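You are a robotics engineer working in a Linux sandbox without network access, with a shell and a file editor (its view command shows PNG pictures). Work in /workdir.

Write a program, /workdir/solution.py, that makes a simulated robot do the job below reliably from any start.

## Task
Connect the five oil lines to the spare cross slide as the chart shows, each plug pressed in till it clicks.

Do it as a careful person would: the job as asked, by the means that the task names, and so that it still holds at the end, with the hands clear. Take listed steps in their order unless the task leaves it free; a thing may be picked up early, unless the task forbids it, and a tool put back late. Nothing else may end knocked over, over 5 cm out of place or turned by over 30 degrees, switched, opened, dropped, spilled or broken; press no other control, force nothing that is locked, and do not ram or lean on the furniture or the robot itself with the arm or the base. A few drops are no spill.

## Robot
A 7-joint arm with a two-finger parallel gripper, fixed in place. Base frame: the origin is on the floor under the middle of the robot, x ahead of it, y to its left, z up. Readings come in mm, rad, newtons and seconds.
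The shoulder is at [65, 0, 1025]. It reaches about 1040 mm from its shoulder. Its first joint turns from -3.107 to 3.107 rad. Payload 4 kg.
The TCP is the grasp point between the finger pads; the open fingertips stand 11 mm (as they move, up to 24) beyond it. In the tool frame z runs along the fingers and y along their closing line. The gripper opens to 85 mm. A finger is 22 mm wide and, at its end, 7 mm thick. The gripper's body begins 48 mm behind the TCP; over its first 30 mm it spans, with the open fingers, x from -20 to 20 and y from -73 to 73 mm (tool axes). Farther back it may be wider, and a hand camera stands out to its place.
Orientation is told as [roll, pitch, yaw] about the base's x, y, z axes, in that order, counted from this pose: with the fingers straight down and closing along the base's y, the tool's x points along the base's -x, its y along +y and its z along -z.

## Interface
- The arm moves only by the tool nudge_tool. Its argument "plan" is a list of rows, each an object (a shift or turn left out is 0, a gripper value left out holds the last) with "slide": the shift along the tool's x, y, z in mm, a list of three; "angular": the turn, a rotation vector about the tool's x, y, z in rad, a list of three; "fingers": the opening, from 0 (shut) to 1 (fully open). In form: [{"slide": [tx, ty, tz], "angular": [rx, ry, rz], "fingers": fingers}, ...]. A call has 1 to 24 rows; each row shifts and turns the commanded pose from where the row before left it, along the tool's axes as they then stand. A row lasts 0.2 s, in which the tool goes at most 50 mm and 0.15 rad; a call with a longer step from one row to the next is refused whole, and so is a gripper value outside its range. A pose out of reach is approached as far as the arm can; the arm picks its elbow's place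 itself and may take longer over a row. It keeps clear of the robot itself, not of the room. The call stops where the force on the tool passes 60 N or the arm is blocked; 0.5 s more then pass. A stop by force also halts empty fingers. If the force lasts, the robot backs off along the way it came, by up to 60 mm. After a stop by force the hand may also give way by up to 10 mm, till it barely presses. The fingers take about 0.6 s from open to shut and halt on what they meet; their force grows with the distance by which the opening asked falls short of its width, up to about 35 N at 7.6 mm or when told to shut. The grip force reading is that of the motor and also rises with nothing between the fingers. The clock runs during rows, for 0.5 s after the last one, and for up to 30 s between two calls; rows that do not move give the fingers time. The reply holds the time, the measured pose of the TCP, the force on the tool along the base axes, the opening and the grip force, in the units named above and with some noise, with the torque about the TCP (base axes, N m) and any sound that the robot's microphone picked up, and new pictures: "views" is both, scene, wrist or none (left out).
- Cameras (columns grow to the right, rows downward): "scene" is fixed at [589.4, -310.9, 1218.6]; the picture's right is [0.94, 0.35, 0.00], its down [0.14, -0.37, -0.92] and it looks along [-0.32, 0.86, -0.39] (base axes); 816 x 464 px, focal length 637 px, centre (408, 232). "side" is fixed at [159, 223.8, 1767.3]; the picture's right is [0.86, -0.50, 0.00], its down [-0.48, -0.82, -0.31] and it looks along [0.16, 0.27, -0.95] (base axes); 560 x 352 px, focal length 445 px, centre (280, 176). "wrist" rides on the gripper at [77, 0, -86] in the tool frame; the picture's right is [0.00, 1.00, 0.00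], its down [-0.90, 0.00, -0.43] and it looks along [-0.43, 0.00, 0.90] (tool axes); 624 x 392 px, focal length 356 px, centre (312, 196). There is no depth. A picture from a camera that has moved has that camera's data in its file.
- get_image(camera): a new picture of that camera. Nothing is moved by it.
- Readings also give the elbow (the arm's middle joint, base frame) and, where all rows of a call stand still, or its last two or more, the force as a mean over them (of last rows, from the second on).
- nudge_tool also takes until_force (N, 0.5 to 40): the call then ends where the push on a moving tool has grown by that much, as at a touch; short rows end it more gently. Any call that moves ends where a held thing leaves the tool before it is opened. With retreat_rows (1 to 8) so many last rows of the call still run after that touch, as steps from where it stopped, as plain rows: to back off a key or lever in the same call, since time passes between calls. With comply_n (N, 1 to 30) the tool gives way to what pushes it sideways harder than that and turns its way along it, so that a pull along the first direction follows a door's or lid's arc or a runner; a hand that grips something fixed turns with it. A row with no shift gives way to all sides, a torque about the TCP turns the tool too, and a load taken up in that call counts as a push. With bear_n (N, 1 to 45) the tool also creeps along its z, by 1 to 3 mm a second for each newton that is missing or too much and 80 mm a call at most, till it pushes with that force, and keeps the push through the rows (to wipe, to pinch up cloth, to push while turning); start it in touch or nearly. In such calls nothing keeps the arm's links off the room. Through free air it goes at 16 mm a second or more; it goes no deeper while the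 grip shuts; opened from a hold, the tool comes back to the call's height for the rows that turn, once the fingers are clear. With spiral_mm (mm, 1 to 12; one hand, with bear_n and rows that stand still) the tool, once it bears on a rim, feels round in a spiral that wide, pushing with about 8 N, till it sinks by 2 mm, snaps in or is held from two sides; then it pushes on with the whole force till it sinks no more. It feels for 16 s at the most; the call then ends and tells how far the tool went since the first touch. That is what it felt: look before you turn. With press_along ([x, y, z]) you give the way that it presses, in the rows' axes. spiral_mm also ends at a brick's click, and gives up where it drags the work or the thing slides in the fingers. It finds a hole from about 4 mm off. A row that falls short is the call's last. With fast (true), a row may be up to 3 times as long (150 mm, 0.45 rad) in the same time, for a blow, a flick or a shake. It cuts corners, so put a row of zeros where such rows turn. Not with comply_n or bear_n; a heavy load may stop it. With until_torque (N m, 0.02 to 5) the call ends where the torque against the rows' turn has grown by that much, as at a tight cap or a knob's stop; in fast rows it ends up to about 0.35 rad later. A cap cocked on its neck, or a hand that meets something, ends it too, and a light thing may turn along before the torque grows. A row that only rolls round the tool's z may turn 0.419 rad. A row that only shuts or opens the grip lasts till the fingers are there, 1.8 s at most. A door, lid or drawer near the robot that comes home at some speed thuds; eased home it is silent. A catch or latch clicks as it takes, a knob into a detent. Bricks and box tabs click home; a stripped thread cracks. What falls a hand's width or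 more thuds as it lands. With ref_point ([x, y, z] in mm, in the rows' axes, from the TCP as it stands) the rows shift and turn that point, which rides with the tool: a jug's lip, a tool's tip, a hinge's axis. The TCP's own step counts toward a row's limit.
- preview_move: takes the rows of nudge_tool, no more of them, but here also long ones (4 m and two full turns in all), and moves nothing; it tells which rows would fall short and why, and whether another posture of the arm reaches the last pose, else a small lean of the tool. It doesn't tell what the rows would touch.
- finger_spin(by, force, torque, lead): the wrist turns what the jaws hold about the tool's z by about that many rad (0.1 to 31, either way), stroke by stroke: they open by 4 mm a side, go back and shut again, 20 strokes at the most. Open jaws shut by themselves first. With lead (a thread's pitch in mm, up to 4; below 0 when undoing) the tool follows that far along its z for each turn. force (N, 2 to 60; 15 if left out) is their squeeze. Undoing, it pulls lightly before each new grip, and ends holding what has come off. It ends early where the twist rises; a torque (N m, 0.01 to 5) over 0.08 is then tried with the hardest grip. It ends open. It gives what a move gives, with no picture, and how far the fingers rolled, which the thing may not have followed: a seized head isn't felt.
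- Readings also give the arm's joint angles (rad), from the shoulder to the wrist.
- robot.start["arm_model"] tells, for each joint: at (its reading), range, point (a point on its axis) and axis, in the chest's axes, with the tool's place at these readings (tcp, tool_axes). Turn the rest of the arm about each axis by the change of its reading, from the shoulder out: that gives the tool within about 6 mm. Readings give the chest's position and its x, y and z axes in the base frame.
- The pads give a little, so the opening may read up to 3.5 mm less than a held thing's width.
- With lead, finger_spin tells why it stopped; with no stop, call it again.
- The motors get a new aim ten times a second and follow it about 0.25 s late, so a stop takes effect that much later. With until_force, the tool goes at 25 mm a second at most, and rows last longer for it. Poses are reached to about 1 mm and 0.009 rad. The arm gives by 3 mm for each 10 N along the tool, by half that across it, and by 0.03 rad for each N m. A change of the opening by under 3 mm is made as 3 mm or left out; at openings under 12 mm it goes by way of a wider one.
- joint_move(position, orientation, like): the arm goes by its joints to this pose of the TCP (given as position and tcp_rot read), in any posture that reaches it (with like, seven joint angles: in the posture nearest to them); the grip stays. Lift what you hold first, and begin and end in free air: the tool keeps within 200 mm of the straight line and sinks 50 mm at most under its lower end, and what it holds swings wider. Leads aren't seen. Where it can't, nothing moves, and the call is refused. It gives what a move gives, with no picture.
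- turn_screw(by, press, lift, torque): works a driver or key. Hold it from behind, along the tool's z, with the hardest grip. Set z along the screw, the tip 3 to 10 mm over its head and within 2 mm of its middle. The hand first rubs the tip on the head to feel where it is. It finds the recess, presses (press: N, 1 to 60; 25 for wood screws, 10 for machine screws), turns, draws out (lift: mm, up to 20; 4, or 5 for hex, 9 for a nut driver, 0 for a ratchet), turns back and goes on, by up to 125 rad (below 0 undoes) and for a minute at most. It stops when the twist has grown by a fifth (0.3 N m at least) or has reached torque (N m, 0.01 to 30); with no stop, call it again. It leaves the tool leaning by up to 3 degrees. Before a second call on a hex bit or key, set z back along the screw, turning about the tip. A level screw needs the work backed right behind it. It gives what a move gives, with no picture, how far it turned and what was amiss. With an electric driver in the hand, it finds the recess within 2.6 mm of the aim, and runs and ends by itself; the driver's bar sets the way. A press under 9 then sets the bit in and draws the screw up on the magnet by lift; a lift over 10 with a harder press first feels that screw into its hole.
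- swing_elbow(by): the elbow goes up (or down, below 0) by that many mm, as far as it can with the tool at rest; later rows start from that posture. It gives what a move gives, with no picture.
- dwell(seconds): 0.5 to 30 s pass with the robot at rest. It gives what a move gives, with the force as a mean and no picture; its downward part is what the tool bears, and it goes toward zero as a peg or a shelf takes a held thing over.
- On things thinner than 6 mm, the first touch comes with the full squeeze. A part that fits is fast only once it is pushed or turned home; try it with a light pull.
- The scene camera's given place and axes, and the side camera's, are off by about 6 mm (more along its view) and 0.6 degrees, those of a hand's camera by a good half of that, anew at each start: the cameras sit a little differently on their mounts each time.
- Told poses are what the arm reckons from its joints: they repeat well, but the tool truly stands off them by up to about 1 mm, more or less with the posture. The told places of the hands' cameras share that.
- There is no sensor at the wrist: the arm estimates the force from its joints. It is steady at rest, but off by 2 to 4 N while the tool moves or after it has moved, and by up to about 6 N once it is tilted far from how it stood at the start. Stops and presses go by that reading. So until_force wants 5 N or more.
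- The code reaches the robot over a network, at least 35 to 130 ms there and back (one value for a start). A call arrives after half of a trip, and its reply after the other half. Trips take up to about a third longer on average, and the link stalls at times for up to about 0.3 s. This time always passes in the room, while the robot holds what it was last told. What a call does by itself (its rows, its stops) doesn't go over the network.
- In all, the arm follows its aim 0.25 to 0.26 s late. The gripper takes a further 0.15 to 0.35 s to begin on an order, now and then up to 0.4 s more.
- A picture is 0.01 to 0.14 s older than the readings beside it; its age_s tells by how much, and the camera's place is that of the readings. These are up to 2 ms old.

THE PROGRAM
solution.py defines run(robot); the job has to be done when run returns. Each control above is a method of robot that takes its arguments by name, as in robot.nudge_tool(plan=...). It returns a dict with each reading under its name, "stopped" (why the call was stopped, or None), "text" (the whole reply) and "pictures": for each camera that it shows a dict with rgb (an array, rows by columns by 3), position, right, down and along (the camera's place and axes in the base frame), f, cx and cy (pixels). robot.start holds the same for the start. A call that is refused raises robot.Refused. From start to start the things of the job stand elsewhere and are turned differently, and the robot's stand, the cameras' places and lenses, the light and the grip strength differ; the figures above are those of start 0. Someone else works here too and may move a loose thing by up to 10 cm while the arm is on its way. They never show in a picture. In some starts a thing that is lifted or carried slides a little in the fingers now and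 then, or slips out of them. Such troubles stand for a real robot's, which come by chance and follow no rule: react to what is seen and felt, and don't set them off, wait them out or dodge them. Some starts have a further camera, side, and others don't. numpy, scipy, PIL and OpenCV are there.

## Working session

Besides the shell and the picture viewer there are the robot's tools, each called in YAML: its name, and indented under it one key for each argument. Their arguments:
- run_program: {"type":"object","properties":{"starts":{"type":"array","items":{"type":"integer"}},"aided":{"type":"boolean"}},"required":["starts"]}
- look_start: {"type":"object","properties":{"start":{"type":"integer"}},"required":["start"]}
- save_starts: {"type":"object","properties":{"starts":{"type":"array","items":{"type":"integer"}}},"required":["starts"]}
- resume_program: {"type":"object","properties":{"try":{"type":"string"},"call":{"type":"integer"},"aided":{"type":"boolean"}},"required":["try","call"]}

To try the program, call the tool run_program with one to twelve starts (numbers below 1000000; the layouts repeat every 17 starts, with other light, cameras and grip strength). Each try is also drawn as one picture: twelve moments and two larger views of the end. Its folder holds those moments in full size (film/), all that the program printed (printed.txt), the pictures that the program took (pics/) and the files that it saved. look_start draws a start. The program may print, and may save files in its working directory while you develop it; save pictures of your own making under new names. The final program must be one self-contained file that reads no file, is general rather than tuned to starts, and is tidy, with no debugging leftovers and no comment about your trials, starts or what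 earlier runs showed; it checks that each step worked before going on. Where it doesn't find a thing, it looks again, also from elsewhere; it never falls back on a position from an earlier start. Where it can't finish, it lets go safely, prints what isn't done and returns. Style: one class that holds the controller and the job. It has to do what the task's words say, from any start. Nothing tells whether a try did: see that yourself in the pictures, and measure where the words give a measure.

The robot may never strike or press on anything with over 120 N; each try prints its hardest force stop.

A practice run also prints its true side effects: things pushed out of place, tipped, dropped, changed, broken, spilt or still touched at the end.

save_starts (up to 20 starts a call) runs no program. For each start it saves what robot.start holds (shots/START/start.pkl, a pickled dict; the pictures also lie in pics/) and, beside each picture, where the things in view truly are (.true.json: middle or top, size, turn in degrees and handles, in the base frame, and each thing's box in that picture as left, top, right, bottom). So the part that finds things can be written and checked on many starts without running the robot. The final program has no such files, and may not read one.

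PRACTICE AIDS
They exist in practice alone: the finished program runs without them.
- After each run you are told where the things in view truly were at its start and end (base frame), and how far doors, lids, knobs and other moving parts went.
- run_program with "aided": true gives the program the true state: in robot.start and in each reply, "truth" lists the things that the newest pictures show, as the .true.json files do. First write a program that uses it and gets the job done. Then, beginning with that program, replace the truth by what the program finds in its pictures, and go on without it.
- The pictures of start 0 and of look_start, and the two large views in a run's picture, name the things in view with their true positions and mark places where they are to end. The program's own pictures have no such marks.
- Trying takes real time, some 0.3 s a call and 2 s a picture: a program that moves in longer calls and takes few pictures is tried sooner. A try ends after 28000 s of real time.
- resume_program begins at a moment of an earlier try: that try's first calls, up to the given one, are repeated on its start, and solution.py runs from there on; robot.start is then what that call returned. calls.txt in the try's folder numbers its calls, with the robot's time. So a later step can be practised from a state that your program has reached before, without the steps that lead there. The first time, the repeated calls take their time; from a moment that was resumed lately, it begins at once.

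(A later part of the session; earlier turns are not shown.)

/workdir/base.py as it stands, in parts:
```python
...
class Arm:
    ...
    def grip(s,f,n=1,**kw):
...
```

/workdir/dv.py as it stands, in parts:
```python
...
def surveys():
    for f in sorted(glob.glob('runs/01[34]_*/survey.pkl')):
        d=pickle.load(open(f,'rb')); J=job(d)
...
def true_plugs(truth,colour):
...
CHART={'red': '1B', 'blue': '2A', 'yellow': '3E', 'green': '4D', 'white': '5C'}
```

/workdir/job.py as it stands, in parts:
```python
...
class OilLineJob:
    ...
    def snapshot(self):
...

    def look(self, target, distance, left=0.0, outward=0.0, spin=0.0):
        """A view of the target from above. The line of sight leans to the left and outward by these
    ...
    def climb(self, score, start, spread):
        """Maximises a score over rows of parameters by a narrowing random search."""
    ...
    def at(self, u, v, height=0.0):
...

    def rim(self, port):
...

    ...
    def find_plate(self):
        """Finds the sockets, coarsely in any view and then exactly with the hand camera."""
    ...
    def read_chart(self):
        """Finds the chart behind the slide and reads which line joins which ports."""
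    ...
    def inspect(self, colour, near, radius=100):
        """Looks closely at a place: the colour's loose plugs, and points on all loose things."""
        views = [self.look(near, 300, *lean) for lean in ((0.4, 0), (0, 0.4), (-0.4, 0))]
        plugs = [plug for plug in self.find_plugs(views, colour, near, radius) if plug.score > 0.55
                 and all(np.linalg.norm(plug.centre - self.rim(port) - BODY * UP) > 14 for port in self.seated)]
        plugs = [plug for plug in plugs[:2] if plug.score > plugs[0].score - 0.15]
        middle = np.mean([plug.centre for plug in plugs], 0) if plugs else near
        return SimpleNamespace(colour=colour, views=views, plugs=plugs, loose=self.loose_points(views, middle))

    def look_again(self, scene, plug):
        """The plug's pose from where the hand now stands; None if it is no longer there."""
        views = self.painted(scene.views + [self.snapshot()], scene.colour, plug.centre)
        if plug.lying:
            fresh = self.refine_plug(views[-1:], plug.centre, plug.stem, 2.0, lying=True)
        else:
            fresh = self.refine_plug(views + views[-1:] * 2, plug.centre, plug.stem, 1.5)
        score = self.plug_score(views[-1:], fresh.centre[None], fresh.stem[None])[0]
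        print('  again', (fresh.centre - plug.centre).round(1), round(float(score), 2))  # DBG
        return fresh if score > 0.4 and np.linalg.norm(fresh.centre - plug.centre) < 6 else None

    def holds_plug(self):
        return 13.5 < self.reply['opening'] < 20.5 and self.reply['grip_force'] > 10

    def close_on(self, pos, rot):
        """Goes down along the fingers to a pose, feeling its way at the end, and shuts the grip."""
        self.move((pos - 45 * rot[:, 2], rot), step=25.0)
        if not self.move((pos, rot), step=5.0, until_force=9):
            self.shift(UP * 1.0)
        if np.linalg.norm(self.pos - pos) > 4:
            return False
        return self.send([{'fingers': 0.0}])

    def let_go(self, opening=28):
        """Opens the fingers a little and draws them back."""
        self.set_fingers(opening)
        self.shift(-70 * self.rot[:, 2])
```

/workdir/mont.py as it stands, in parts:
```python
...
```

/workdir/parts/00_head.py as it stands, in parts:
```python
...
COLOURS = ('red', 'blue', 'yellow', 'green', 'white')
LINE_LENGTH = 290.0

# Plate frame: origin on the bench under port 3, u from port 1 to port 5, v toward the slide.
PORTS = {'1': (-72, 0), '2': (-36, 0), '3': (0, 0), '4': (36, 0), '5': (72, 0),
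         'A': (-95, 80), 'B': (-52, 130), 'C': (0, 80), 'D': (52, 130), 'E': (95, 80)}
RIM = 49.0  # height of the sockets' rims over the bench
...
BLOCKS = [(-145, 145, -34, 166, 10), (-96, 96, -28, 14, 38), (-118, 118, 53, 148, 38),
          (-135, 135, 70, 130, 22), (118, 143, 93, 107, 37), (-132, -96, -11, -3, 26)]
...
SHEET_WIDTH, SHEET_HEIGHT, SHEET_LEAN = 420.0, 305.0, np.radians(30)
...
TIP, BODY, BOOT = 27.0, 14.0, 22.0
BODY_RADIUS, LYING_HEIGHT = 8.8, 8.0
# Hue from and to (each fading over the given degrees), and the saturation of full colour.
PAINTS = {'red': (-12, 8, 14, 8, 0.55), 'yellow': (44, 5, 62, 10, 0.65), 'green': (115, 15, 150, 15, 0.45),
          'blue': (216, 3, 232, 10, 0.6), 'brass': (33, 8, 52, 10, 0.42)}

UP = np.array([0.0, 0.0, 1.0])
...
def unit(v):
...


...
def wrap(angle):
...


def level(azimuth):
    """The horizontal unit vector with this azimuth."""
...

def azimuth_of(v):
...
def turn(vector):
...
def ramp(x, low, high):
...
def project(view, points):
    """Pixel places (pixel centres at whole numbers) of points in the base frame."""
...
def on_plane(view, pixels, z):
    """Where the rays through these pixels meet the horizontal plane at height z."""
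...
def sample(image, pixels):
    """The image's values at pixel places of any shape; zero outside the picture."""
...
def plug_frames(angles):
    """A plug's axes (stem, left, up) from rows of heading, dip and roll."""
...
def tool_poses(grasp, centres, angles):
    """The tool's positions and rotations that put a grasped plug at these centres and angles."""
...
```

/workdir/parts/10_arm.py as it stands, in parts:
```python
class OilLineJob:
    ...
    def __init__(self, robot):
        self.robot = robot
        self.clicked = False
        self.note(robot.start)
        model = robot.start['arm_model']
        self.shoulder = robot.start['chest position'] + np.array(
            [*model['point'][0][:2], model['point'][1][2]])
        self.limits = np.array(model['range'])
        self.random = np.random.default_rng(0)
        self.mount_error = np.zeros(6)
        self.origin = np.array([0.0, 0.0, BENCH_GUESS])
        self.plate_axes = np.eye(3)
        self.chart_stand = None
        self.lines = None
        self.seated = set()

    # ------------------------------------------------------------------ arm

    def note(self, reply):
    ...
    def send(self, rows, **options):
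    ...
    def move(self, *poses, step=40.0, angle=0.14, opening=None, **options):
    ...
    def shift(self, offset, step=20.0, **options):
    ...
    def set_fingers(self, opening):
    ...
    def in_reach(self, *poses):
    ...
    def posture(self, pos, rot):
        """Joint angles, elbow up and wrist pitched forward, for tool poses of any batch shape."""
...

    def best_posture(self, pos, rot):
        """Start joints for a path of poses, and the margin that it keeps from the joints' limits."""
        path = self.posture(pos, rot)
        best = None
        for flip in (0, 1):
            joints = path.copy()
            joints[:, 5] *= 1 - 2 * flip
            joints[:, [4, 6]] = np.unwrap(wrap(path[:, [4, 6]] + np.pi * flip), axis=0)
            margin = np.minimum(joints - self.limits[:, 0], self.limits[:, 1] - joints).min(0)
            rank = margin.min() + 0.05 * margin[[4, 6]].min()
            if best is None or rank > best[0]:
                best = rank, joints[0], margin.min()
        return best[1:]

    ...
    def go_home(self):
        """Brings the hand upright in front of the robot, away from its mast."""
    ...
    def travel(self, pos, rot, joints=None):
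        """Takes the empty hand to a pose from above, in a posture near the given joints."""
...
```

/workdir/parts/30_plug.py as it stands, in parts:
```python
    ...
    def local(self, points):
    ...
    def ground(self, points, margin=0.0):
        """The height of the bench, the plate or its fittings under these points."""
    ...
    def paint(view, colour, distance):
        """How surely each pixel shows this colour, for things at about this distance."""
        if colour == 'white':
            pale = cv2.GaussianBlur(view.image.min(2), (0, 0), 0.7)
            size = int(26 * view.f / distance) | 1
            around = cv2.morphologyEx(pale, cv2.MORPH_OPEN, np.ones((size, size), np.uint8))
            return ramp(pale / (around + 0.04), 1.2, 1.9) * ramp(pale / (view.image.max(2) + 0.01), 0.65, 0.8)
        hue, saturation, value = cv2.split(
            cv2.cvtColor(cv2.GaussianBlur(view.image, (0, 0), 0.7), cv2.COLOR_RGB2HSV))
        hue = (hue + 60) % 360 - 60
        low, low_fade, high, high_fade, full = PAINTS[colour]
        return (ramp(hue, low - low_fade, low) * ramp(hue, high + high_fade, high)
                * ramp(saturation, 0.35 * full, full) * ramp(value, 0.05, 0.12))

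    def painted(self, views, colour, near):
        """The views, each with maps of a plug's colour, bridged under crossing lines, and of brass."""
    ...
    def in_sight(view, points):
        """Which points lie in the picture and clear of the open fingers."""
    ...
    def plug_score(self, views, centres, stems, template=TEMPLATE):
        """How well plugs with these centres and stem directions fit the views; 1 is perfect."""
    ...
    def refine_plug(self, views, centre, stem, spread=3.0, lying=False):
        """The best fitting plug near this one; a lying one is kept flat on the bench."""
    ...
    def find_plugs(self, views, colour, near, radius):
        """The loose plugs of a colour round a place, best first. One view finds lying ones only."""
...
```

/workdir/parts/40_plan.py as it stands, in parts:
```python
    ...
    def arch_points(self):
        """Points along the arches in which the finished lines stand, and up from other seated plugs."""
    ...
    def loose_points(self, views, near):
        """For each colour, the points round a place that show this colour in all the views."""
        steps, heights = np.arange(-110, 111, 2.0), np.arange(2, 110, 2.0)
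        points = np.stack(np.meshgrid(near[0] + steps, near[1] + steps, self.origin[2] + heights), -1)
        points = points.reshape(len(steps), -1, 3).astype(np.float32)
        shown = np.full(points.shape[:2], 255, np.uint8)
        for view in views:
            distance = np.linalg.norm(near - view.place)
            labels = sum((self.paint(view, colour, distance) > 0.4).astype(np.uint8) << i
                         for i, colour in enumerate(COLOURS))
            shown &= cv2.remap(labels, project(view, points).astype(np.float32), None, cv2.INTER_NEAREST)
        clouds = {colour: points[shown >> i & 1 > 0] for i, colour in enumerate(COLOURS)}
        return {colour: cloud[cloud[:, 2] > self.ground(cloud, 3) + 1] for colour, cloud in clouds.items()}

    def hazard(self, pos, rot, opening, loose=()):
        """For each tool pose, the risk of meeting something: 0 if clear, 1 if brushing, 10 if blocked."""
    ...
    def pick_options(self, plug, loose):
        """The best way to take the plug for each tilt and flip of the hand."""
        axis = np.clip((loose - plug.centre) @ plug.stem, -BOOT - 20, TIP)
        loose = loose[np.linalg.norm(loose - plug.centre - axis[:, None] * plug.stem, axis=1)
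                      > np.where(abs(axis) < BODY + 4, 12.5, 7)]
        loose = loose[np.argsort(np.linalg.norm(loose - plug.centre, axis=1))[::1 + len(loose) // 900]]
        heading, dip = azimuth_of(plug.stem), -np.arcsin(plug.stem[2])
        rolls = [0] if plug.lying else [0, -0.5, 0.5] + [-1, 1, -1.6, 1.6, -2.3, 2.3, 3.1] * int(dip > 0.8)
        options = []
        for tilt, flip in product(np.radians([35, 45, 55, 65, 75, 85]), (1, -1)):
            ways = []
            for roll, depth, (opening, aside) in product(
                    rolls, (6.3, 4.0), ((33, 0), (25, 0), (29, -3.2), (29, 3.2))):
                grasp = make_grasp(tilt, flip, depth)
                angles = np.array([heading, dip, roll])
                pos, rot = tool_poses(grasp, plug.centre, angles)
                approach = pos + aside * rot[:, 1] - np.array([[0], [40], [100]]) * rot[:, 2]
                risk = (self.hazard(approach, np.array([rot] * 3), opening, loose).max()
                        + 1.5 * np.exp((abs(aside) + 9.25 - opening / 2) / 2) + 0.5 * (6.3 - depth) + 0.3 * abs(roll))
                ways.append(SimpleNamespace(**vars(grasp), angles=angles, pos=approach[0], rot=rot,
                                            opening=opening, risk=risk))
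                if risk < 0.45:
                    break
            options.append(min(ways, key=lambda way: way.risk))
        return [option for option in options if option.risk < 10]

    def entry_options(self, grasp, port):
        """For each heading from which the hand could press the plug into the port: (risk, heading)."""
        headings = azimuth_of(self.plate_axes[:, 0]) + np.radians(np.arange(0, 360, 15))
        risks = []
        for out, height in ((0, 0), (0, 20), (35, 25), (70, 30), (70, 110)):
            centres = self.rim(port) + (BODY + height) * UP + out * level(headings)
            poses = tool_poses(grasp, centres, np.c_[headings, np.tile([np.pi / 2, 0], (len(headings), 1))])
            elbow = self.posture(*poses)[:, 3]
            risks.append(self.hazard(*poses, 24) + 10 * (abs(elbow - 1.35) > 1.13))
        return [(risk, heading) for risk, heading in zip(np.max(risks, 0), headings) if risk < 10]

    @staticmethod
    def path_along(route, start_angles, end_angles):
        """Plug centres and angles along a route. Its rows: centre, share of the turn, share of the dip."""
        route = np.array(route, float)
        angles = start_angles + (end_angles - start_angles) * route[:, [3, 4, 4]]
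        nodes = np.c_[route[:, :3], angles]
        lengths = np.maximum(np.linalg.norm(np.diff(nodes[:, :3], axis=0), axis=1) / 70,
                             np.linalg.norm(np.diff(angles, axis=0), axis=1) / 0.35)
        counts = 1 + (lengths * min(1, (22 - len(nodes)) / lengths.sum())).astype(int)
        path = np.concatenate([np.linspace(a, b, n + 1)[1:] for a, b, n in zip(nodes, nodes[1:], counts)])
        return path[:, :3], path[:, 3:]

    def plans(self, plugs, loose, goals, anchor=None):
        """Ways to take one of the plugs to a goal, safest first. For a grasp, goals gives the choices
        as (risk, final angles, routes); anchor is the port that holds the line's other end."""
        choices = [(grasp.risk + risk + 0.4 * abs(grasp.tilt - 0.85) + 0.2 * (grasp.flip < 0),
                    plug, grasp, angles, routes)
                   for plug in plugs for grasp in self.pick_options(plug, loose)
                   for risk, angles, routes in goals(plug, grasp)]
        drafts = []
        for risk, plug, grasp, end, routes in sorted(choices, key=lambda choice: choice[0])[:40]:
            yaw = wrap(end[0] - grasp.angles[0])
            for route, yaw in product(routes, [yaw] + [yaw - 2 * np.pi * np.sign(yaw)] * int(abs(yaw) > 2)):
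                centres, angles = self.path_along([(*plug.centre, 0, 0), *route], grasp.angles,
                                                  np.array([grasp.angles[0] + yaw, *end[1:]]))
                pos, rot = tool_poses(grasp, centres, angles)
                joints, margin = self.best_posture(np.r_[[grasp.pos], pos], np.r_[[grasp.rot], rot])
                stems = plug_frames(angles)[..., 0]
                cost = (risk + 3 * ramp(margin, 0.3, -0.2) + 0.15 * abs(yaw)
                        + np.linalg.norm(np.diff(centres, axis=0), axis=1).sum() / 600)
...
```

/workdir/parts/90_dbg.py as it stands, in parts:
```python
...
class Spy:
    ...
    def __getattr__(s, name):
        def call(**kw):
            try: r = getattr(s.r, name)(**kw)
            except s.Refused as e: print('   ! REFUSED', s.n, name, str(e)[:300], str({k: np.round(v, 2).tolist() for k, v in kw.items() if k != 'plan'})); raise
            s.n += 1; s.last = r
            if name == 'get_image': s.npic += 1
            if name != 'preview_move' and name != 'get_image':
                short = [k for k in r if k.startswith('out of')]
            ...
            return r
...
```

```bash
cd /workdir && python3 - <<'EOF'
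import re
def sub(f,a,b,n=1):
    s=open(f).read(); assert a in s,(f,a); open(f,'w').write(s.replace(a,b,n))
sub('parts/30_plug.py','''    @staticmethod
    def paint(view, colour, distance):''','''    def paint(self, view, colour, distance):''')
sub('parts/30_plug.py','''        return (ramp(hue, low - low_fade, low) * ramp(hue, high + high_fade, high)
                * ramp(saturation, 0.35 * full, full) * ramp(value, 0.05, 0.12))
''','''        paint = (ramp(hue, low - low_fade, low) * ramp(hue, high + high_fade, high)
                 * ramp(saturation, 0.35 * full, full) * ramp(value, 0.05, 0.12))
        if colour == 'blue':  # the plate is blue too, but duller
            pixels = np.stack(np.meshgrid(*map(np.arange, hue.shape[::-1])), -1)
            u, v, _ = np.moveaxis(self.local(on_plane(view, pixels, self.origin[2] + 5)), -1, 0)
            u0, u1, v0, v1, _ = BLOCKS[0]
            on_plate = (u > u0 - 6) & (u < u1 + 6) & (v > v0 - 6) & (v < v1 + 6)
            chroma = saturation * value
            shades = chroma[on_plate & (abs(hue - 216) < 10) & (saturation > 0.25)]
            if len(shades) > 1500:
                paint[on_plate] *= ramp(chroma[on_plate] / np.percentile(shades, 70), 1.1, 1.45)
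        return paint
''')
sub('parts/40_plan.py','''        return {colour: cloud[cloud[:, 2] > self.ground(cloud, 3) + 1] for colour, cloud in clouds.items()}''',
'''        return {colour: cloud[cloud[:, 2] - self.origin[2] > 1 + 1.35 * (self.ground(cloud, 4) - self.origin[2])]
                for colour, cloud in clouds.items()}''')
sub('parts/10_arm.py','''    def best_posture(self, pos, rot):''','''    def strain(self, pos, rot):
        """For each tool pose, 0 if the arm takes it with ease, up to 10 if it cannot."""
        joints = self.posture(pos, rot)
        room = np.min([joints[:, 3] - 0.1, *(self.limits[[1, 3, 5], 1] - joints[:, [1, 3, 5]]).T], 0)
        return 10 * ramp(room, 0.2, 0.05) ** 2

    def best_posture(self, pos, rot):''')
s=open('parts/40_plan.py').read()
i=s.index('    def entry_options')
s=s[:i]+'''    def entry_options(self, grasp, port):
        """For each heading from which the hand could press the plug into the port: (risk, heading)."""
        headings = azimuth_of(self.plate_axes[:, 0]) + np.radians(np.arange(0, 360, 15))
        risks = []
        for out, height in ((0, 0), (0, 20), (35, 25), (70, 30)):
            centres = self.rim(port) + (BODY + height) * UP + out * level(headings)
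            poses = tool_poses(grasp, centres, np.c_[headings, np.tile([np.pi / 2, 0], (len(headings), 1))])
            risks.append(self.hazard(*poses, 24) + self.strain(*poses))
        return [(risk, heading) for risk, heading in zip(np.max(risks, 0), headings) if risk < 10]

    def clearance(self, points):
        """How high over the bench a dangling plug has to be at each of these points."""
        arches = np.r_[self.arch_points(), [self.origin]]
        near = np.linalg.norm(points[..., None, :2] - arches[:, :2], axis=-1) < 28
        u, v, _ = np.moveaxis(self.local(points), -1, 0)
        foot_u, foot_v, heading = self.chart_stand / (1, 1, 200)
        behind = (v - foot_v) * np.cos(heading) - (u - foot_u) * np.sin(heading) + 35
        chart = np.clip(1.7 * behind, 0, SHEET_HEIGHT) * (abs(u - foot_u) < SHEET_WIDTH / 2 + 35)
        return np.maximum(np.maximum(self.ground(points, 20), (near * arches[:, 2]).max(-1)) - self.origin[2], chart)

    def landing_options(self, port, colour):
        """For each direction from the port in which the line's other plug could rest: (risk, direction)."""
        directions = azimuth_of(self.plate_axes[:, 0]) + np.radians(np.arange(0, 360, 15))
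        tracks = self.rim(port) + level(directions)[:, None] * np.arange(30, LANDING + 1, 10)[:, None]
        heights = self.clearance(tracks)
        risks = (3 * (heights[:, :9] > RIM + 10).any(1) + 4 * (heights[:, 11:] > 0).mean(1)
                 + 6 * ramp(self.local(tracks)[:, -1, 1], -15, -75))
        for other, points in self.clutter.items():
            if other != colour and len(points):
                gaps = np.linalg.norm(tracks[:, 14:18, None, :2] - points[:, :2], axis=-1)
                risks += 0.7 * ramp(gaps.min(2), 35, 10).mean(1)
        return risks, directions

    def hanging_routes(self, plug, start, end, port, direction):
        """Routes that lift a line clear, set its other plug down beside the plate and draw it in."""
        landing = self.rim(port) + LANDING * level(direction)
        sides = 175 * np.sign(self.local(np.array([plug.centre, landing]))[:, 0])
        lanes = [[]] + [[self.at(u, v) for u in sides] for v in (-45, 150) if sides[0] != sides[1]]
        for lane, shares in product(lanes, ((0, 0), (0.5, 0.45), (1, 0.8))):
            heading, dip, _ = start + (end - start) * np.array(shares)[[0, 1, 1]]
            track = np.array([plug.centre - 30 * plug.stem, *lane, landing])
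            height = self.clearance(np.linspace(track[:-1], track[1:], 25)[2:]).max() + 335 - 38 * dip
            track[:, 2] = self.origin[2] + height
            yield [(*(plug.centre + 35 * UP), 0, 0), *[(*(spot + 60 * level(heading)), *shares) for spot in track],
                   (*(self.rim(port) + 120 * level(direction) + 90 * UP), 1, 0.7),
                   (*(self.rim(port) + 30 * level(direction) + 55 * UP), 1, 0.9),
                   (*(self.rim(port) + HOVER * UP), 1, 1)]

    def leashed_routes(self, plug, start, end, port, anchor):
        """Routes to the port for a plug whose line is held at the anchor."""
        lifted = plug.centre + 30 * UP + 15 * level(azimuth_of(self.rim(anchor) - plug.centre))
        for height, out, shares in product((70, 120, 175), (0, 70), ((0, 0.2), (0.5, 0.45), (1, 0.7))):
            entry = self.rim(port) + out * level(end[0])
            middle = (lifted + self.rim(anchor)) / 2
            middle[2] = entry[2] + height
            yield [(*lifted, 0, 0), (*middle, *shares), (*(entry + height * UP), 1, 0.6 + 0.4 * (height < 150)),
                   (*(entry + (HOVER + 10) * UP), 1, 1), (*(self.rim(port) + HOVER * UP), 1, 1)]

    @staticmethod
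    def path_along(route, start, end):
        """Plug centres and angles along a route. Its rows: centre, share of the turn, share of the dip."""
        route = np.array(route, float)
        angles = start + (end - start) * route[:, [3, 4, 4]]
        nodes = np.c_[route[:, :3], angles]
        lengths = np.maximum(np.linalg.norm(np.diff(nodes[:, :3], axis=0), axis=1) / 50,
                             np.linalg.norm(np.diff(angles, axis=0), axis=1) / 0.3)
        counts = 1 + (lengths * min(1, (24 - len(nodes)) / lengths.sum())).astype(int)
        path = np.concatenate([np.linspace(a, b, n + 1)[1:] for a, b, n in zip(nodes, nodes[1:], counts)])
        return path[:, :3], path[:, 3:]

    def choices(self, scene, port, anchor):
        """Combinations of plug, grasp, the hand's heading at the port and the way that the line trails."""
        loose, entries = np.concatenate(list(scene.loose.values())), {}
        risks, directions = (self.landing_options(port, scene.colour) if anchor is None else
                             (np.zeros(1), azimuth_of(self.rim(anchor) - self.rim(port))[None]))
        for plug in scene.plugs:
            for grasp in self.pick_options(plug, loose):
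                key = grasp.tilt, grasp.flip
                entries[key] = entries.get(key) or self.entry_options(grasp, port)
                for risk, heading in entries[key]:
                    trailing = risks + 1.5 * ramp(abs(wrap(directions - heading)), 1.7, 0.5)
                    yield SimpleNamespace(
                        plug=plug, grasp=grasp, heading=heading, direction=directions[np.argmin(trailing)],
                        cost=grasp.risk + risk + trailing.min() + 0.4 * abs(grasp.tilt - 0.85) + 0.2 * (grasp.flip < 0))

    def plans(self, scene, port, anchor):
        """Ways to take one of the scene's plugs to the port, safest first. The anchor is the port that
        holds the line's other end, or None."""
        drafts = []
        for choice in sorted(self.choices(scene, port, anchor), key=lambda choice: choice.cost)[:40]:
            plug, grasp, start = choice.plug, choice.grasp, choice.grasp.angles
            yaw = wrap(choice.heading - start[0])
            for yaw in [yaw] + [yaw - 2 * np.pi * np.sign(yaw)] * int(abs(yaw) > 2):
                end = np.array([start[0] + yaw, np.pi / 2, 0])
                for route in (self.leashed_routes(plug, start, end, port, anchor) if anchor
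                              else self.hanging_routes(plug, start, end, port, choice.direction)):
                    centres, angles = self.path_along([(*plug.centre, 0, 0), *route], start, end)
                    pos, rot = tool_poses(grasp, centres, angles)
                    joints, margin = self.best_posture(np.r_[[grasp.pos], pos], np.r_[[grasp.rot], rot])
                    stems = plug_frames(angles)[..., 0]
                    cost = (choice.cost + 3 * ramp(margin, 0.3, -0.2) + 0.15 * abs(yaw) + self.strain(pos, rot).max()
                            + np.linalg.norm(np.diff(centres, axis=0), axis=1).sum() / 600)
                    if anchor:
                        span = np.linalg.norm(centres - 55 * stems - self.rim(anchor) - 70 * UP, axis=1)
                        cost += 10 * ramp(span[1:].max(), LINE_LENGTH - 110, LINE_LENGTH - 55)
                    if margin > -0.3:
                        drafts.append(SimpleNamespace(**{**vars(choice), 'cost': cost}, end=end, pos=pos, rot=rot,
                                                      tips=centres + TIP * stems, joints=joints))
        plans = []
        for plan in sorted(drafts, key=lambda draft: draft.cost)[:250]:
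            if len(plans) > 5 and plan.cost > plans[5].cost:
                break
            tips = plan.tips[1:-1]
            arches = np.linalg.norm(tips[:, None] - self.arch_points(), axis=2).min(initial=99)
            plan.cost += (0.7 * self.hazard(plan.pos[1:], plan.rot[1:], 19).max() + ramp(arches, 25, 5)
                          + 5 * (tips[:, 2] < self.ground(tips, 12) + 6).any())
            plans = sorted(plans + [plan], key=lambda plan: plan.cost)
        return [plan for plan in plans if plan.cost < 12]
'''
s=s.replace('''                risk = (self.hazard(approach, np.array([rot] * 3), opening, loose).max()
''','''                rots = np.array([rot] * 3)
                risk = ((self.hazard(approach, rots, opening, loose) + self.strain(approach, rots)).max()
''').replace("opening=opening, risk=risk))","opening=opening, aside=aside, risk=risk))")
open('parts/40_plan.py','w').write(s)
sub('parts/00_head.py',"BODY_RADIUS, LYING_HEIGHT = 8.8, 8.0\n","""BODY_RADIUS, LYING_HEIGHT = 8.8, 8.0
HOVER = TIP + 12  # a carried plug arrives with its middle this high over the rim
LANDING = 230.0  # a line's other plug is set down this far from the first port
""")
sub('parts/10_arm.py',"        self.seated = set()\n","        self.seated = set()\n        self.expected = {}\n        self.clutter = {}\n")
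EOF
cat > parts/50_act.py <<'EOF'

    # -------------------------------------------------------------- searching

    def is_loose(self, plug, anchor=None):
        """Whether this can be a plug that still has to be connected, on a line held at the anchor."""
        return (all(np.linalg.norm(plug.centre - self.rim(port) - BODY * UP) > 14 for port in self.seated)
                and (anchor is None or np.linalg.norm(plug.centre - self.rim(anchor)) < LINE_LENGTH + 30))

    def survey(self, u, v, colours):
        """Takes a wide view, and yields the lying plugs of these colours that it seems to show."""
        spot = self.at(u, v)
        view = self.look(spot, 520)
        floor = spot + np.mgrid[-330:331:3.0, -330:331:3.0, 3:4].reshape(3, -1).T
        floor = floor[self.in_sight(view, floor) & (self.clearance(floor) == 0)]
        for colour in colours:
            shown = sample(self.paint(view, colour, 520), project(view, floor)[None])[0] > 0.6
            for plug in self.find_plugs([view], colour, spot, 330):
                yield colour, plug, floor[shown & (np.linalg.norm(floor - plug.centre, axis=1) < 200)]

    def find_lines(self):
        """Notes roughly where each line lies."""
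        sightings = [sighting for u in (-330, 280) for sighting in self.survey(u, 90, COLOURS)]
        for colour, plug, points in sorted(sightings, key=lambda sighting: sighting[1].score):
            if plug.score > 0.45:
                self.expected[colour], self.clutter[colour] = plug.centre, points

    def inspect(self, colour, near, anchor):
        """Looks closely at a place: the colour's loose plugs, and points on all loose things."""
        views = [self.look(near, 300, *lean) for lean in ((0.4, 0), (0, 0.4), (-0.4, 0))]
        plugs = [plug for plug in self.find_plugs(views, colour, near, 110)
                 if plug.score > 0.55 and self.is_loose(plug, anchor)]
        plugs = [plug for plug in plugs[:1 if anchor else 2] if plug.score > plugs[0].score - 0.15]
        middle = np.mean([plug.centre for plug in plugs], 0) if plugs else near
        return SimpleNamespace(colour=colour, views=views, plugs=plugs, loose=self.loose_points(views, middle))

    def likely_places(self, colour, anchor):
        """Where a loose plug of this colour may be: first where it is expected, then all over the bench."""
        last = self.expected.get(colour)
        if last is not None:
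            yield last
        spots = [(-330, 90), (280, 90), (0, 30), (-250, -80), (250, -80), (-550, 150), (500, 150)]
        for u, v in sorted(spots, key=lambda spot: last is not None and np.linalg.norm(self.at(*spot) - last)):
            plugs = [plug for _, plug, _ in self.survey(u, v, [colour]) if self.is_loose(plug, anchor)]
            yield from (plug.centre for plug in plugs[:1] if plug.score > 0.35)

    def find_loose(self, colour, anchor):
        for near in self.likely_places(colour, anchor):
            scene = self.inspect(colour, near, anchor)
            if scene.plugs:
                self.expected[colour] = np.mean([plug.centre for plug in scene.plugs], 0)
                return scene
        return None

    def look_again(self, scene, plug):
        """The plug's pose from where the hand now stands; None if it is no longer there."""
        views = self.painted(scene.views + [self.snapshot()], scene.colour, plug.centre)
        if plug.lying:
            fresh = self.refine_plug(views[-1:], plug.centre, plug.stem, 2.0, lying=True)
        else:
            fresh = self.refine_plug(views + views[-1:] * 2, plug.centre, plug.stem, 1.5)
        score = self.plug_score(views[-1:], fresh.centre[None], fresh.stem[None])[0]
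        print('   again', (fresh.centre - plug.centre).round(1), round(float(score), 2))  # DBG
        return fresh if score > 0.4 and np.linalg.norm(fresh.centre - plug.centre) < 6 else None

    # -------------------------------------------------------------- handling

    def holds_plug(self):
        return 13.5 < self.reply['opening'] < 20.5 and self.reply['grip_force'] > 10

    def close_on(self, pos, rot):
        """Goes down along the fingers to a pose, feeling its way at the end, and shuts the grip."""
        self.move((pos - 45 * rot[:, 2], rot), step=25.0)
        if not self.move((pos, rot), step=5.0, until_force=9):
            self.shift(UP * 1.0)
        return np.linalg.norm(self.pos - pos) < 4 and self.send([{'fingers': 0.0}])

    def let_go(self, opening=26):
        """Opens the fingers a little and draws them back."""
        self.set_fingers(opening)
        self.shift(-60 * self.rot[:, 2], step=15.0)

    def pick(self, scene, plans):
        """Takes a plug by the first of the plans that the arm can follow; returns that plan or None."""
        for plan in plans[:4]:
            grasp = plan.grasp
            if (self.travel(grasp.pos - 100 * grasp.rot[:, 2], grasp.rot, plan.joints)
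                    and self.in_reach((grasp.pos, grasp.rot), *zip(plan.pos, plan.rot))):
                break
        else:
            return None
        self.set_fingers(grasp.opening)
        plug = self.look_again(scene, plan.plug)
        if plug is None:
            return None
        spin = np.cross(plan.plug.stem, plug.stem)
        pos, rot = plug.centre + turn(spin) @ (grasp.pos - plan.plug.centre), turn(spin) @ grasp.rot
        if self.close_on(pos, rot) and self.holds_plug():
            return plan
        self.let_go(grasp.opening)
        return None

    def carry(self, plan, leashed):
        """Takes the held plug along the plan's path; a line held at its other end is not pulled on."""
        guard = {'until_force': 14} if leashed else {}
        return self.move(*zip(plan.pos, plan.rot), step=12.0 if leashed else 28.0, angle=0.1, **guard)

    def put_back(self, plan):
        """Returns the held plug the way it came, and lays it down."""
        last = np.argmin(np.linalg.norm(plan.pos - self.pos, axis=1))
        self.move(*zip(plan.pos[last::-1], plan.rot[last::-1]), step=20.0, angle=0.1)
        self.move((plan.grasp.pos + 2 * UP, plan.grasp.rot), step=5.0, until_force=9)
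        self.let_go()

    def slip_in_hand(self, colour, grasp):
        """How far the held plug's tip is from where the grasp should hold it, in the base frame."""
        frame = self.rot @ grasp.axes.T
        centre = self.pos - frame @ grasp.place
        views = self.painted([self.snapshot()], colour, centre)

        def pose(x):
            return centre + x[:, :2] @ frame[:, ::2].T, unit(frame[:, 0] + x[:, 2:] / 40 * frame[:, 2])

        best, score = self.climb(lambda x: self.plug_score(views, *pose(x)) - x ** 2 @ [2e-4, 2e-3, 2e-3],
                                 np.zeros(3), 3.0)
        centres, stems = pose(best[None])
        print('   in hand', best.round(1), round(float(score), 2))  # DBG
        return (centres[0] + TIP * stems[0] - centre - TIP * frame[:, 0]) * (score > 0.4)

    def feel_into_bore(self, pos, rot):
        """From a pose that holds the tip just over the rim, feels round till the stem sinks in."""
        for width in (5, 8):
            self.move((pos, rot), step=4.0, until_force=10)
            self.send([{}] * 5, bear_n=10, spiral_mm=width, press_along=(-UP @ self.rot).tolist())
            print('   spiral', ((self.pos - pos) @ self.plate_axes).round(1), self.force)  # DBG
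            if self.clicked or not self.holds_plug() or pos[2] - self.pos[2] > 5.5:
                return self.holds_plug()
            self.shift(UP * (pos[2] - self.pos[2]), step=4.0)
        return False

    def press(self, floor):
        """Pushes straight down till the click, at most till the TCP is at the floor, and eases off."""
        aim, rot, unloaded = self.pos, self.rot, self.force[2]
        while not self.clicked and self.pos[2] > floor and self.force[2] - unloaded < 48:
            aim = aim - 2.5 * UP
            if not self.send([{'slide': (-1.25 * UP @ rot).tolist()}] * 2):
                aim = self.pos
                break
        print('   press', self.clicked, round(self.pos[2] - floor, 1), self.force, round(unloaded, 1), (self.pos - aim).round(1))  # DBG
        self.send([{'slide': ((self.pos - aim) @ rot / 3).tolist()}] * 3)

    def push_on_shoulder(self, grasp, port):
        """Presses a plug that stands in its port home with the fingertips, on either side of its boot."""
        self.set_fingers(26)
        corner = self.pos + self.rot @ [11 * grasp.flip, 0, 24.3]
        offset = self.rim(port) + (BODY + TIP + 3) * UP - corner
        self.shift(offset * UP, step=8.0)
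        self.shift(offset * (1, 1, 0), step=8.0)
        self.set_fingers(10)
        self.press(self.pos[2] - 3 - TIP + BODY - 2)

    def insert(self, colour, plan, port):
        """Presses the held plug into the port and lets go of it; tells whether it clicked."""
        slip = self.slip_in_hand(colour, plan.grasp)
        pos, rot = tool_poses(plan.grasp, self.rim(port) + (TIP + 2.5) * UP - slip, plan.end)
        self.clicked = False
        if not self.feel_into_bore(pos, rot):
            return False
        self.press(pos[2] - 2.5 - TIP + BODY - 3)
        if not self.clicked:
            self.push_on_shoulder(plan.grasp, port)
        self.let_go()
        return self.clicked

    # -------------------------------------------------------------------- job

    def connect_plug(self, colour, port, anchor):
        """One attempt at bringing a loose plug of this colour into the port."""
        scene = self.find_loose(colour, anchor)
        if scene is None:
            raise RuntimeError(f'the {colour} plug for port {port} was not found')
        plan = self.pick(scene, self.plans(scene, port, anchor))
        if plan is None:
            return
        if self.carry(plan, anchor) and self.insert(colour, plan, port):
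            self.seated.add(port)
            self.clutter.pop(colour, None)
            self.expected[colour] = (self.rim(port) + 160 * level(plan.direction)) * (1, 1, 0) + (self.origin[2] + 15) * UP
        elif self.holds_plug():
            self.put_back(plan)
        else:
            self.expected[colour] = self.pos * (1, 1, 0) + (self.origin[2] + 15) * UP

    def connect_line(self, colour):
        """Connects a line, beginning at the port that lies nearer to a side of the plate."""
        ports = sorted(self.lines[colour], key=lambda port: -abs(PORTS[port][0]) - 25 * port.isdigit() * (port in '15'))
        for _ in range(ATTEMPTS):
            free = [port for port in ports if port not in self.seated]
            if free:
                self.connect_plug(colour, free[0], next(iter(self.seated & set(ports)), None))

    def work(self):
        self.find_plate()
        self.read_chart()
        self.find_lines()
        for colour in sorted(self.lines, key=lambda colour: MANIFOLD_ORDER.index(self.lines[colour][0])):
            self.connect_line(colour)
        self.go_home()
EOF
python3 - <<'EOF'
def sub(f,a,b,n=1):
    s=open(f).read(); assert a in s,(f,a); open(f,'w').write(s.replace(a,b,n))
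sub('/workdir/parts/00_head.py',"LINE_LENGTH = 290.0\n","LINE_LENGTH = 290.0\nMANIFOLD_ORDER = '34521'  # no plug has to go in between two others\nATTEMPTS = 8  # per line\n")
sub('/workdir/parts/50_act.py',"key=lambda port: -abs(PORTS[port][0]) - 25 * port.isdigit() * (port in '15'))","key=lambda port: -abs(PORTS[port][0]))")
EOF
cat >> parts/90_dbg.py <<'EOF'
class Dbg(OilLineJob):
    count = 0
    def truth(s, colour): return [s.local(np.array(t['centre'])).round() for t in (s.robot.pic.get('truth') or []) if t['name'] == colour + ' plug']
    def state(s): return {k: getattr(s, k) for k in ('origin', 'plate_axes', 'mount_error', 'chart_stand', 'lines', 'seated', 'expected', 'clutter', 'shoulder', 'limits')}
    def pack(s, v): return {**vars(v), 'image': (np.clip(v.image, 0, 1.27) * 200).astype(np.uint8)}
    def connect_plug(s, colour, port, anchor):
        print(f'# {s.robot.n} t={s.reply["clock"]:.0f} {colour}->{port}'); pickle.dump(s.state(), open(f'state_{s.robot.n}.pkl', 'wb'))
        super().connect_plug(colour, port, anchor)
    def inspect(s, colour, near, anchor):
        sc = super().inspect(colour, near, anchor)
        pickle.dump(dict(state=s.state(), views=[s.pack(v) for v in sc.views], colour=colour, near=near, anchor=anchor, truth=s.robot.pic.get('truth')), open(f'scene_{s.robot.n}.pkl', 'wb'))
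        print(f'  {s.robot.n} saw', *[f'{s.local(p.centre).round()} h{np.degrees(wrap(azimuth_of(p.stem) + np.pi / 4)):.0f} d{np.degrees(-np.arcsin(p.stem[2])):.0f} s{p.score:.2f}' for p in sc.plugs], 'true', *s.truth(colour))
        return sc
    def pick(s, scene, plans):
        t = time.process_time(); p = super().pick(scene, plans); q = p or (plans[0] if plans else None); d = lambda a: round(np.degrees(wrap(a + np.pi / 4)))
        if q: print(f'  {s.robot.n} pick {"ok" if p else "FAILED"} #{[i for i, x in enumerate(plans) if x is q][0]} cost {q.cost:.1f} risk {q.grasp.risk:.1f} tilt {np.degrees(q.grasp.tilt):.0f}/{q.grasp.flip} head {d(q.heading)} trail {d(q.direction)} yaw {np.degrees(q.end[0] - q.grasp.angles[0]):.0f} top {q.pos[:, 2].max() - s.origin[2]:.0f} open {s.reply["opening"]}')
        else: print('  NO PLAN')
        return p
    def slip_in_hand(s, colour, grasp):
        r = super().slip_in_hand(colour, grasp); frame = s.rot @ grasp.axes.T; c = s.pos - frame @ grasp.place
        T = [np.array(t['centre']) for t in (s.robot.pic.get('truth') or []) if t['name'] == colour + ' plug']
        if T: print('   true in hand', min((((t - c) @ frame - [2.5, 0, 0]).round(1) for t in T), key=np.linalg.norm))
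        return r
def debug(robot):
    np.set_printoptions(suppress=True, precision=1, linewidth=170); return Dbg(Spy(robot))
EOF
sed -i "s/if name == 'get_image': s.npic += 1/if name == 'get_image': s.npic += 1; s.pic = r/; s/s.n += 1; s.last = r/s.n += name != 'preview_move'; s.last = r/" parts/90_dbg.py
cat > e10.py <<'EOF'
def run(robot):
    J=debug(robot)
    try: J.work()
    finally: print('SEATED',''.join(sorted(J.seated)),J.reply['clock'],J.robot.npic); print('\n'*30)
EOF
./build.sh e10.py
cat > t13.py <<'EOF'
from dv import *
for J,d in surveys():
    if d['name'][9:] not in ('0',): continue
    J.lines=CHART; J.chart_stand=np.array([0,240,0.]); print(d['name'])
    T=[t for v in d['views'] for t in v['truth']]
    for colour,a,b in (('yellow','E','3'),('green','D','4'),('white','5','C'),('blue','A','2'),('red','1','B')):
        P=[SimpleNamespace(centre=c-2.5*s,stem=s,lying=True) for c,s in true_plugs(T,colour)[:2]]
        for port,anchor in ((a,None),(b,a)):
            t=time.time(); sc=SimpleNamespace(colour=colour,plugs=P,loose={'x':np.zeros((0,3))})
            pl=J.plans(sc,port,anchor); q=pl[0]; dd=lambda a: round(np.degrees(wrap(a+np.pi/4)))
            print(colour,port,len(pl),f'cost {q.cost:.1f} risk {q.grasp.risk:.1f} tilt {np.degrees(q.grasp.tilt):.0f}/{q.grasp.flip} head {dd(q.heading)} trail {dd(q.direction)} yaw {np.degrees(q.end[0] - q.grasp.angles[0]):.0f} top {q.pos[:, 2].max() - 740:.0f} {time.time()-t:.1f}s')
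            J.seated.add(port); c=J.rim(port)+180*level(q.direction); c[2]=748
            P=[SimpleNamespace(centre=c,stem=level(q.direction),lying=True)]
EOF
python3 t13.py
```

```text
013_start0
yellow E 6 cost 2.3 risk 0.3 tilt 55/-1 head -180 trail 0 yaw 107 top 303 0.4s
yellow 3 6 cost 1.3 risk 0.3 tilt 55/1 head -45 trail 40 yaw -45 top 141 0.9sTraceback (most recent call last):
  File "/workdir/t13.py", line 10, in <module>
    pl=J.plans(sc,port,anchor); q=pl[0]; dd=lambda a: round(np.degrees(wrap(a+np.pi/4)))
                                  ~~^^^
IndexError: list index out of range
```

```bash
cd /workdir && cat > t14.py <<'EOF'
from dv import *
J,d=next(surveys()); J.lines=CHART; J.chart_stand=np.array([0,240,0.]); J.seated=set('E3')
T=[t for v in d['views'] for t in v['truth']]
P=[SimpleNamespace(centre=c-2.5*s,stem=s,lying=True) for c,s in true_plugs(T,'green')[:2]]
sc=SimpleNamespace(colour='green',plugs=P,loose={'x':np.zeros((0,3))}); dd=lambda a: round(np.degrees(wrap(a+np.pi/4)))
print(J.landing_options('D','green')[0])
C=sorted(J.choices(sc,'D',None),key=lambda c:c.cost); print([(round(c.cost,1),round(np.degrees(c.grasp.tilt)),c.grasp.flip,dd(c.heading),dd(c.direction)) for c in C[:12]])
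c=C[0]; start=c.grasp.angles; yaw=wrap(c.heading-start[0]); end=np.array([start[0]+yaw,np.pi/2,0])
for route in J.hanging_routes(c.plug,start,end,'D',c.direction):
    centres,angles=J.path_along([(*c.plug.centre,0,0),*route],start,end); pos,rot=tool_poses(c.grasp,centres,angles)
    print(round(pos[:,2].max()-740),round(J.best_posture(pos,rot)[1],2),J.strain(pos,rot).round().astype(int),J.hazard(pos,rot,19).max().round(1))
print(J.limits)
EOF
python3 t14.py
```

```text
[ 0.    0.    2.8   4.    4.    4.    7.    4.    4.    4.    3.2   3.2   3.2   3.6   4.    5.76  8.62 11.4  11.   11.4  11.62  5.56  3.    0.  ]
[(np.float64(0.3), 45, 1, -165, 0), (np.float64(0.3), 45, 1, -150, 0), (np.float64(0.3), 45, 1, -165, 0), (np.float64(0.3), 45, 1, -150, 0), (np.float64(0.4), 35, 1, -165, 0), (np.float64(0.4), 35, 1, -165, 0), (np.float64(0.5), 45, -1, -165, 0), (np.float64(0.5), 45, -1, -150, 0), (np.float64(0.5), 45, -1, -165, 0), (np.float64(0.5), 45, -1, -150, 0), (np.float64(0.6), 35, 1, -150, 0), (np.float64(0.6), 35, 1, -150, 0)]
552 -0.03 [ 0  0  0  0  0 10  0  0  0  0  0  0 10 10 10 10  0  0  0] 0.5
529 -0.2 [ 0  0  0  5 10 10 10 10 10 10 10 10 10 10 10 10  0  0  0  0] 0.5
503 -0.33 [ 0  0  0 10 10 10 10 10 10 10 10 10 10 10 10  0  0  0  0  0] 0.5
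391 -0.03 [ 0  0  0  0  0  0  0  0  0  0  0  0  0  0  7 10  0  0  0] 0.5
368 -0.05 [ 0  0  0 10 10 10 10  0  0  0  0  0  0 10 10 10  0  0  0  0] 0.5
342 -0.2 [ 0  0  5 10 10 10 10 10  0  0  0  0  0  0  0  0  0  0  0] 0.5
402 -0.03 [ 0  0  0  0  0  0  0  0  0  0  0  0  0  0 10 10  0  0  0] 0.5
379 -0.03 [ 0  0  0 10 10 10 10 10 10 10 10 10 10 10 10 10  0  0  0  0] 0.5
353 -0.21 [ 0  0 10 10 10 10 10 10 10 10 10 10 10  0  0  0  0  0  0  0  0] 0.5
[[-3.05  3.05]
 [-2.2   2.2 ]
 [-3.05  3.05]
 [ 0.03  2.53]
 [-3.05  3.05]
 [-2.04  2.04]
 [-3.05  3.05]]
```

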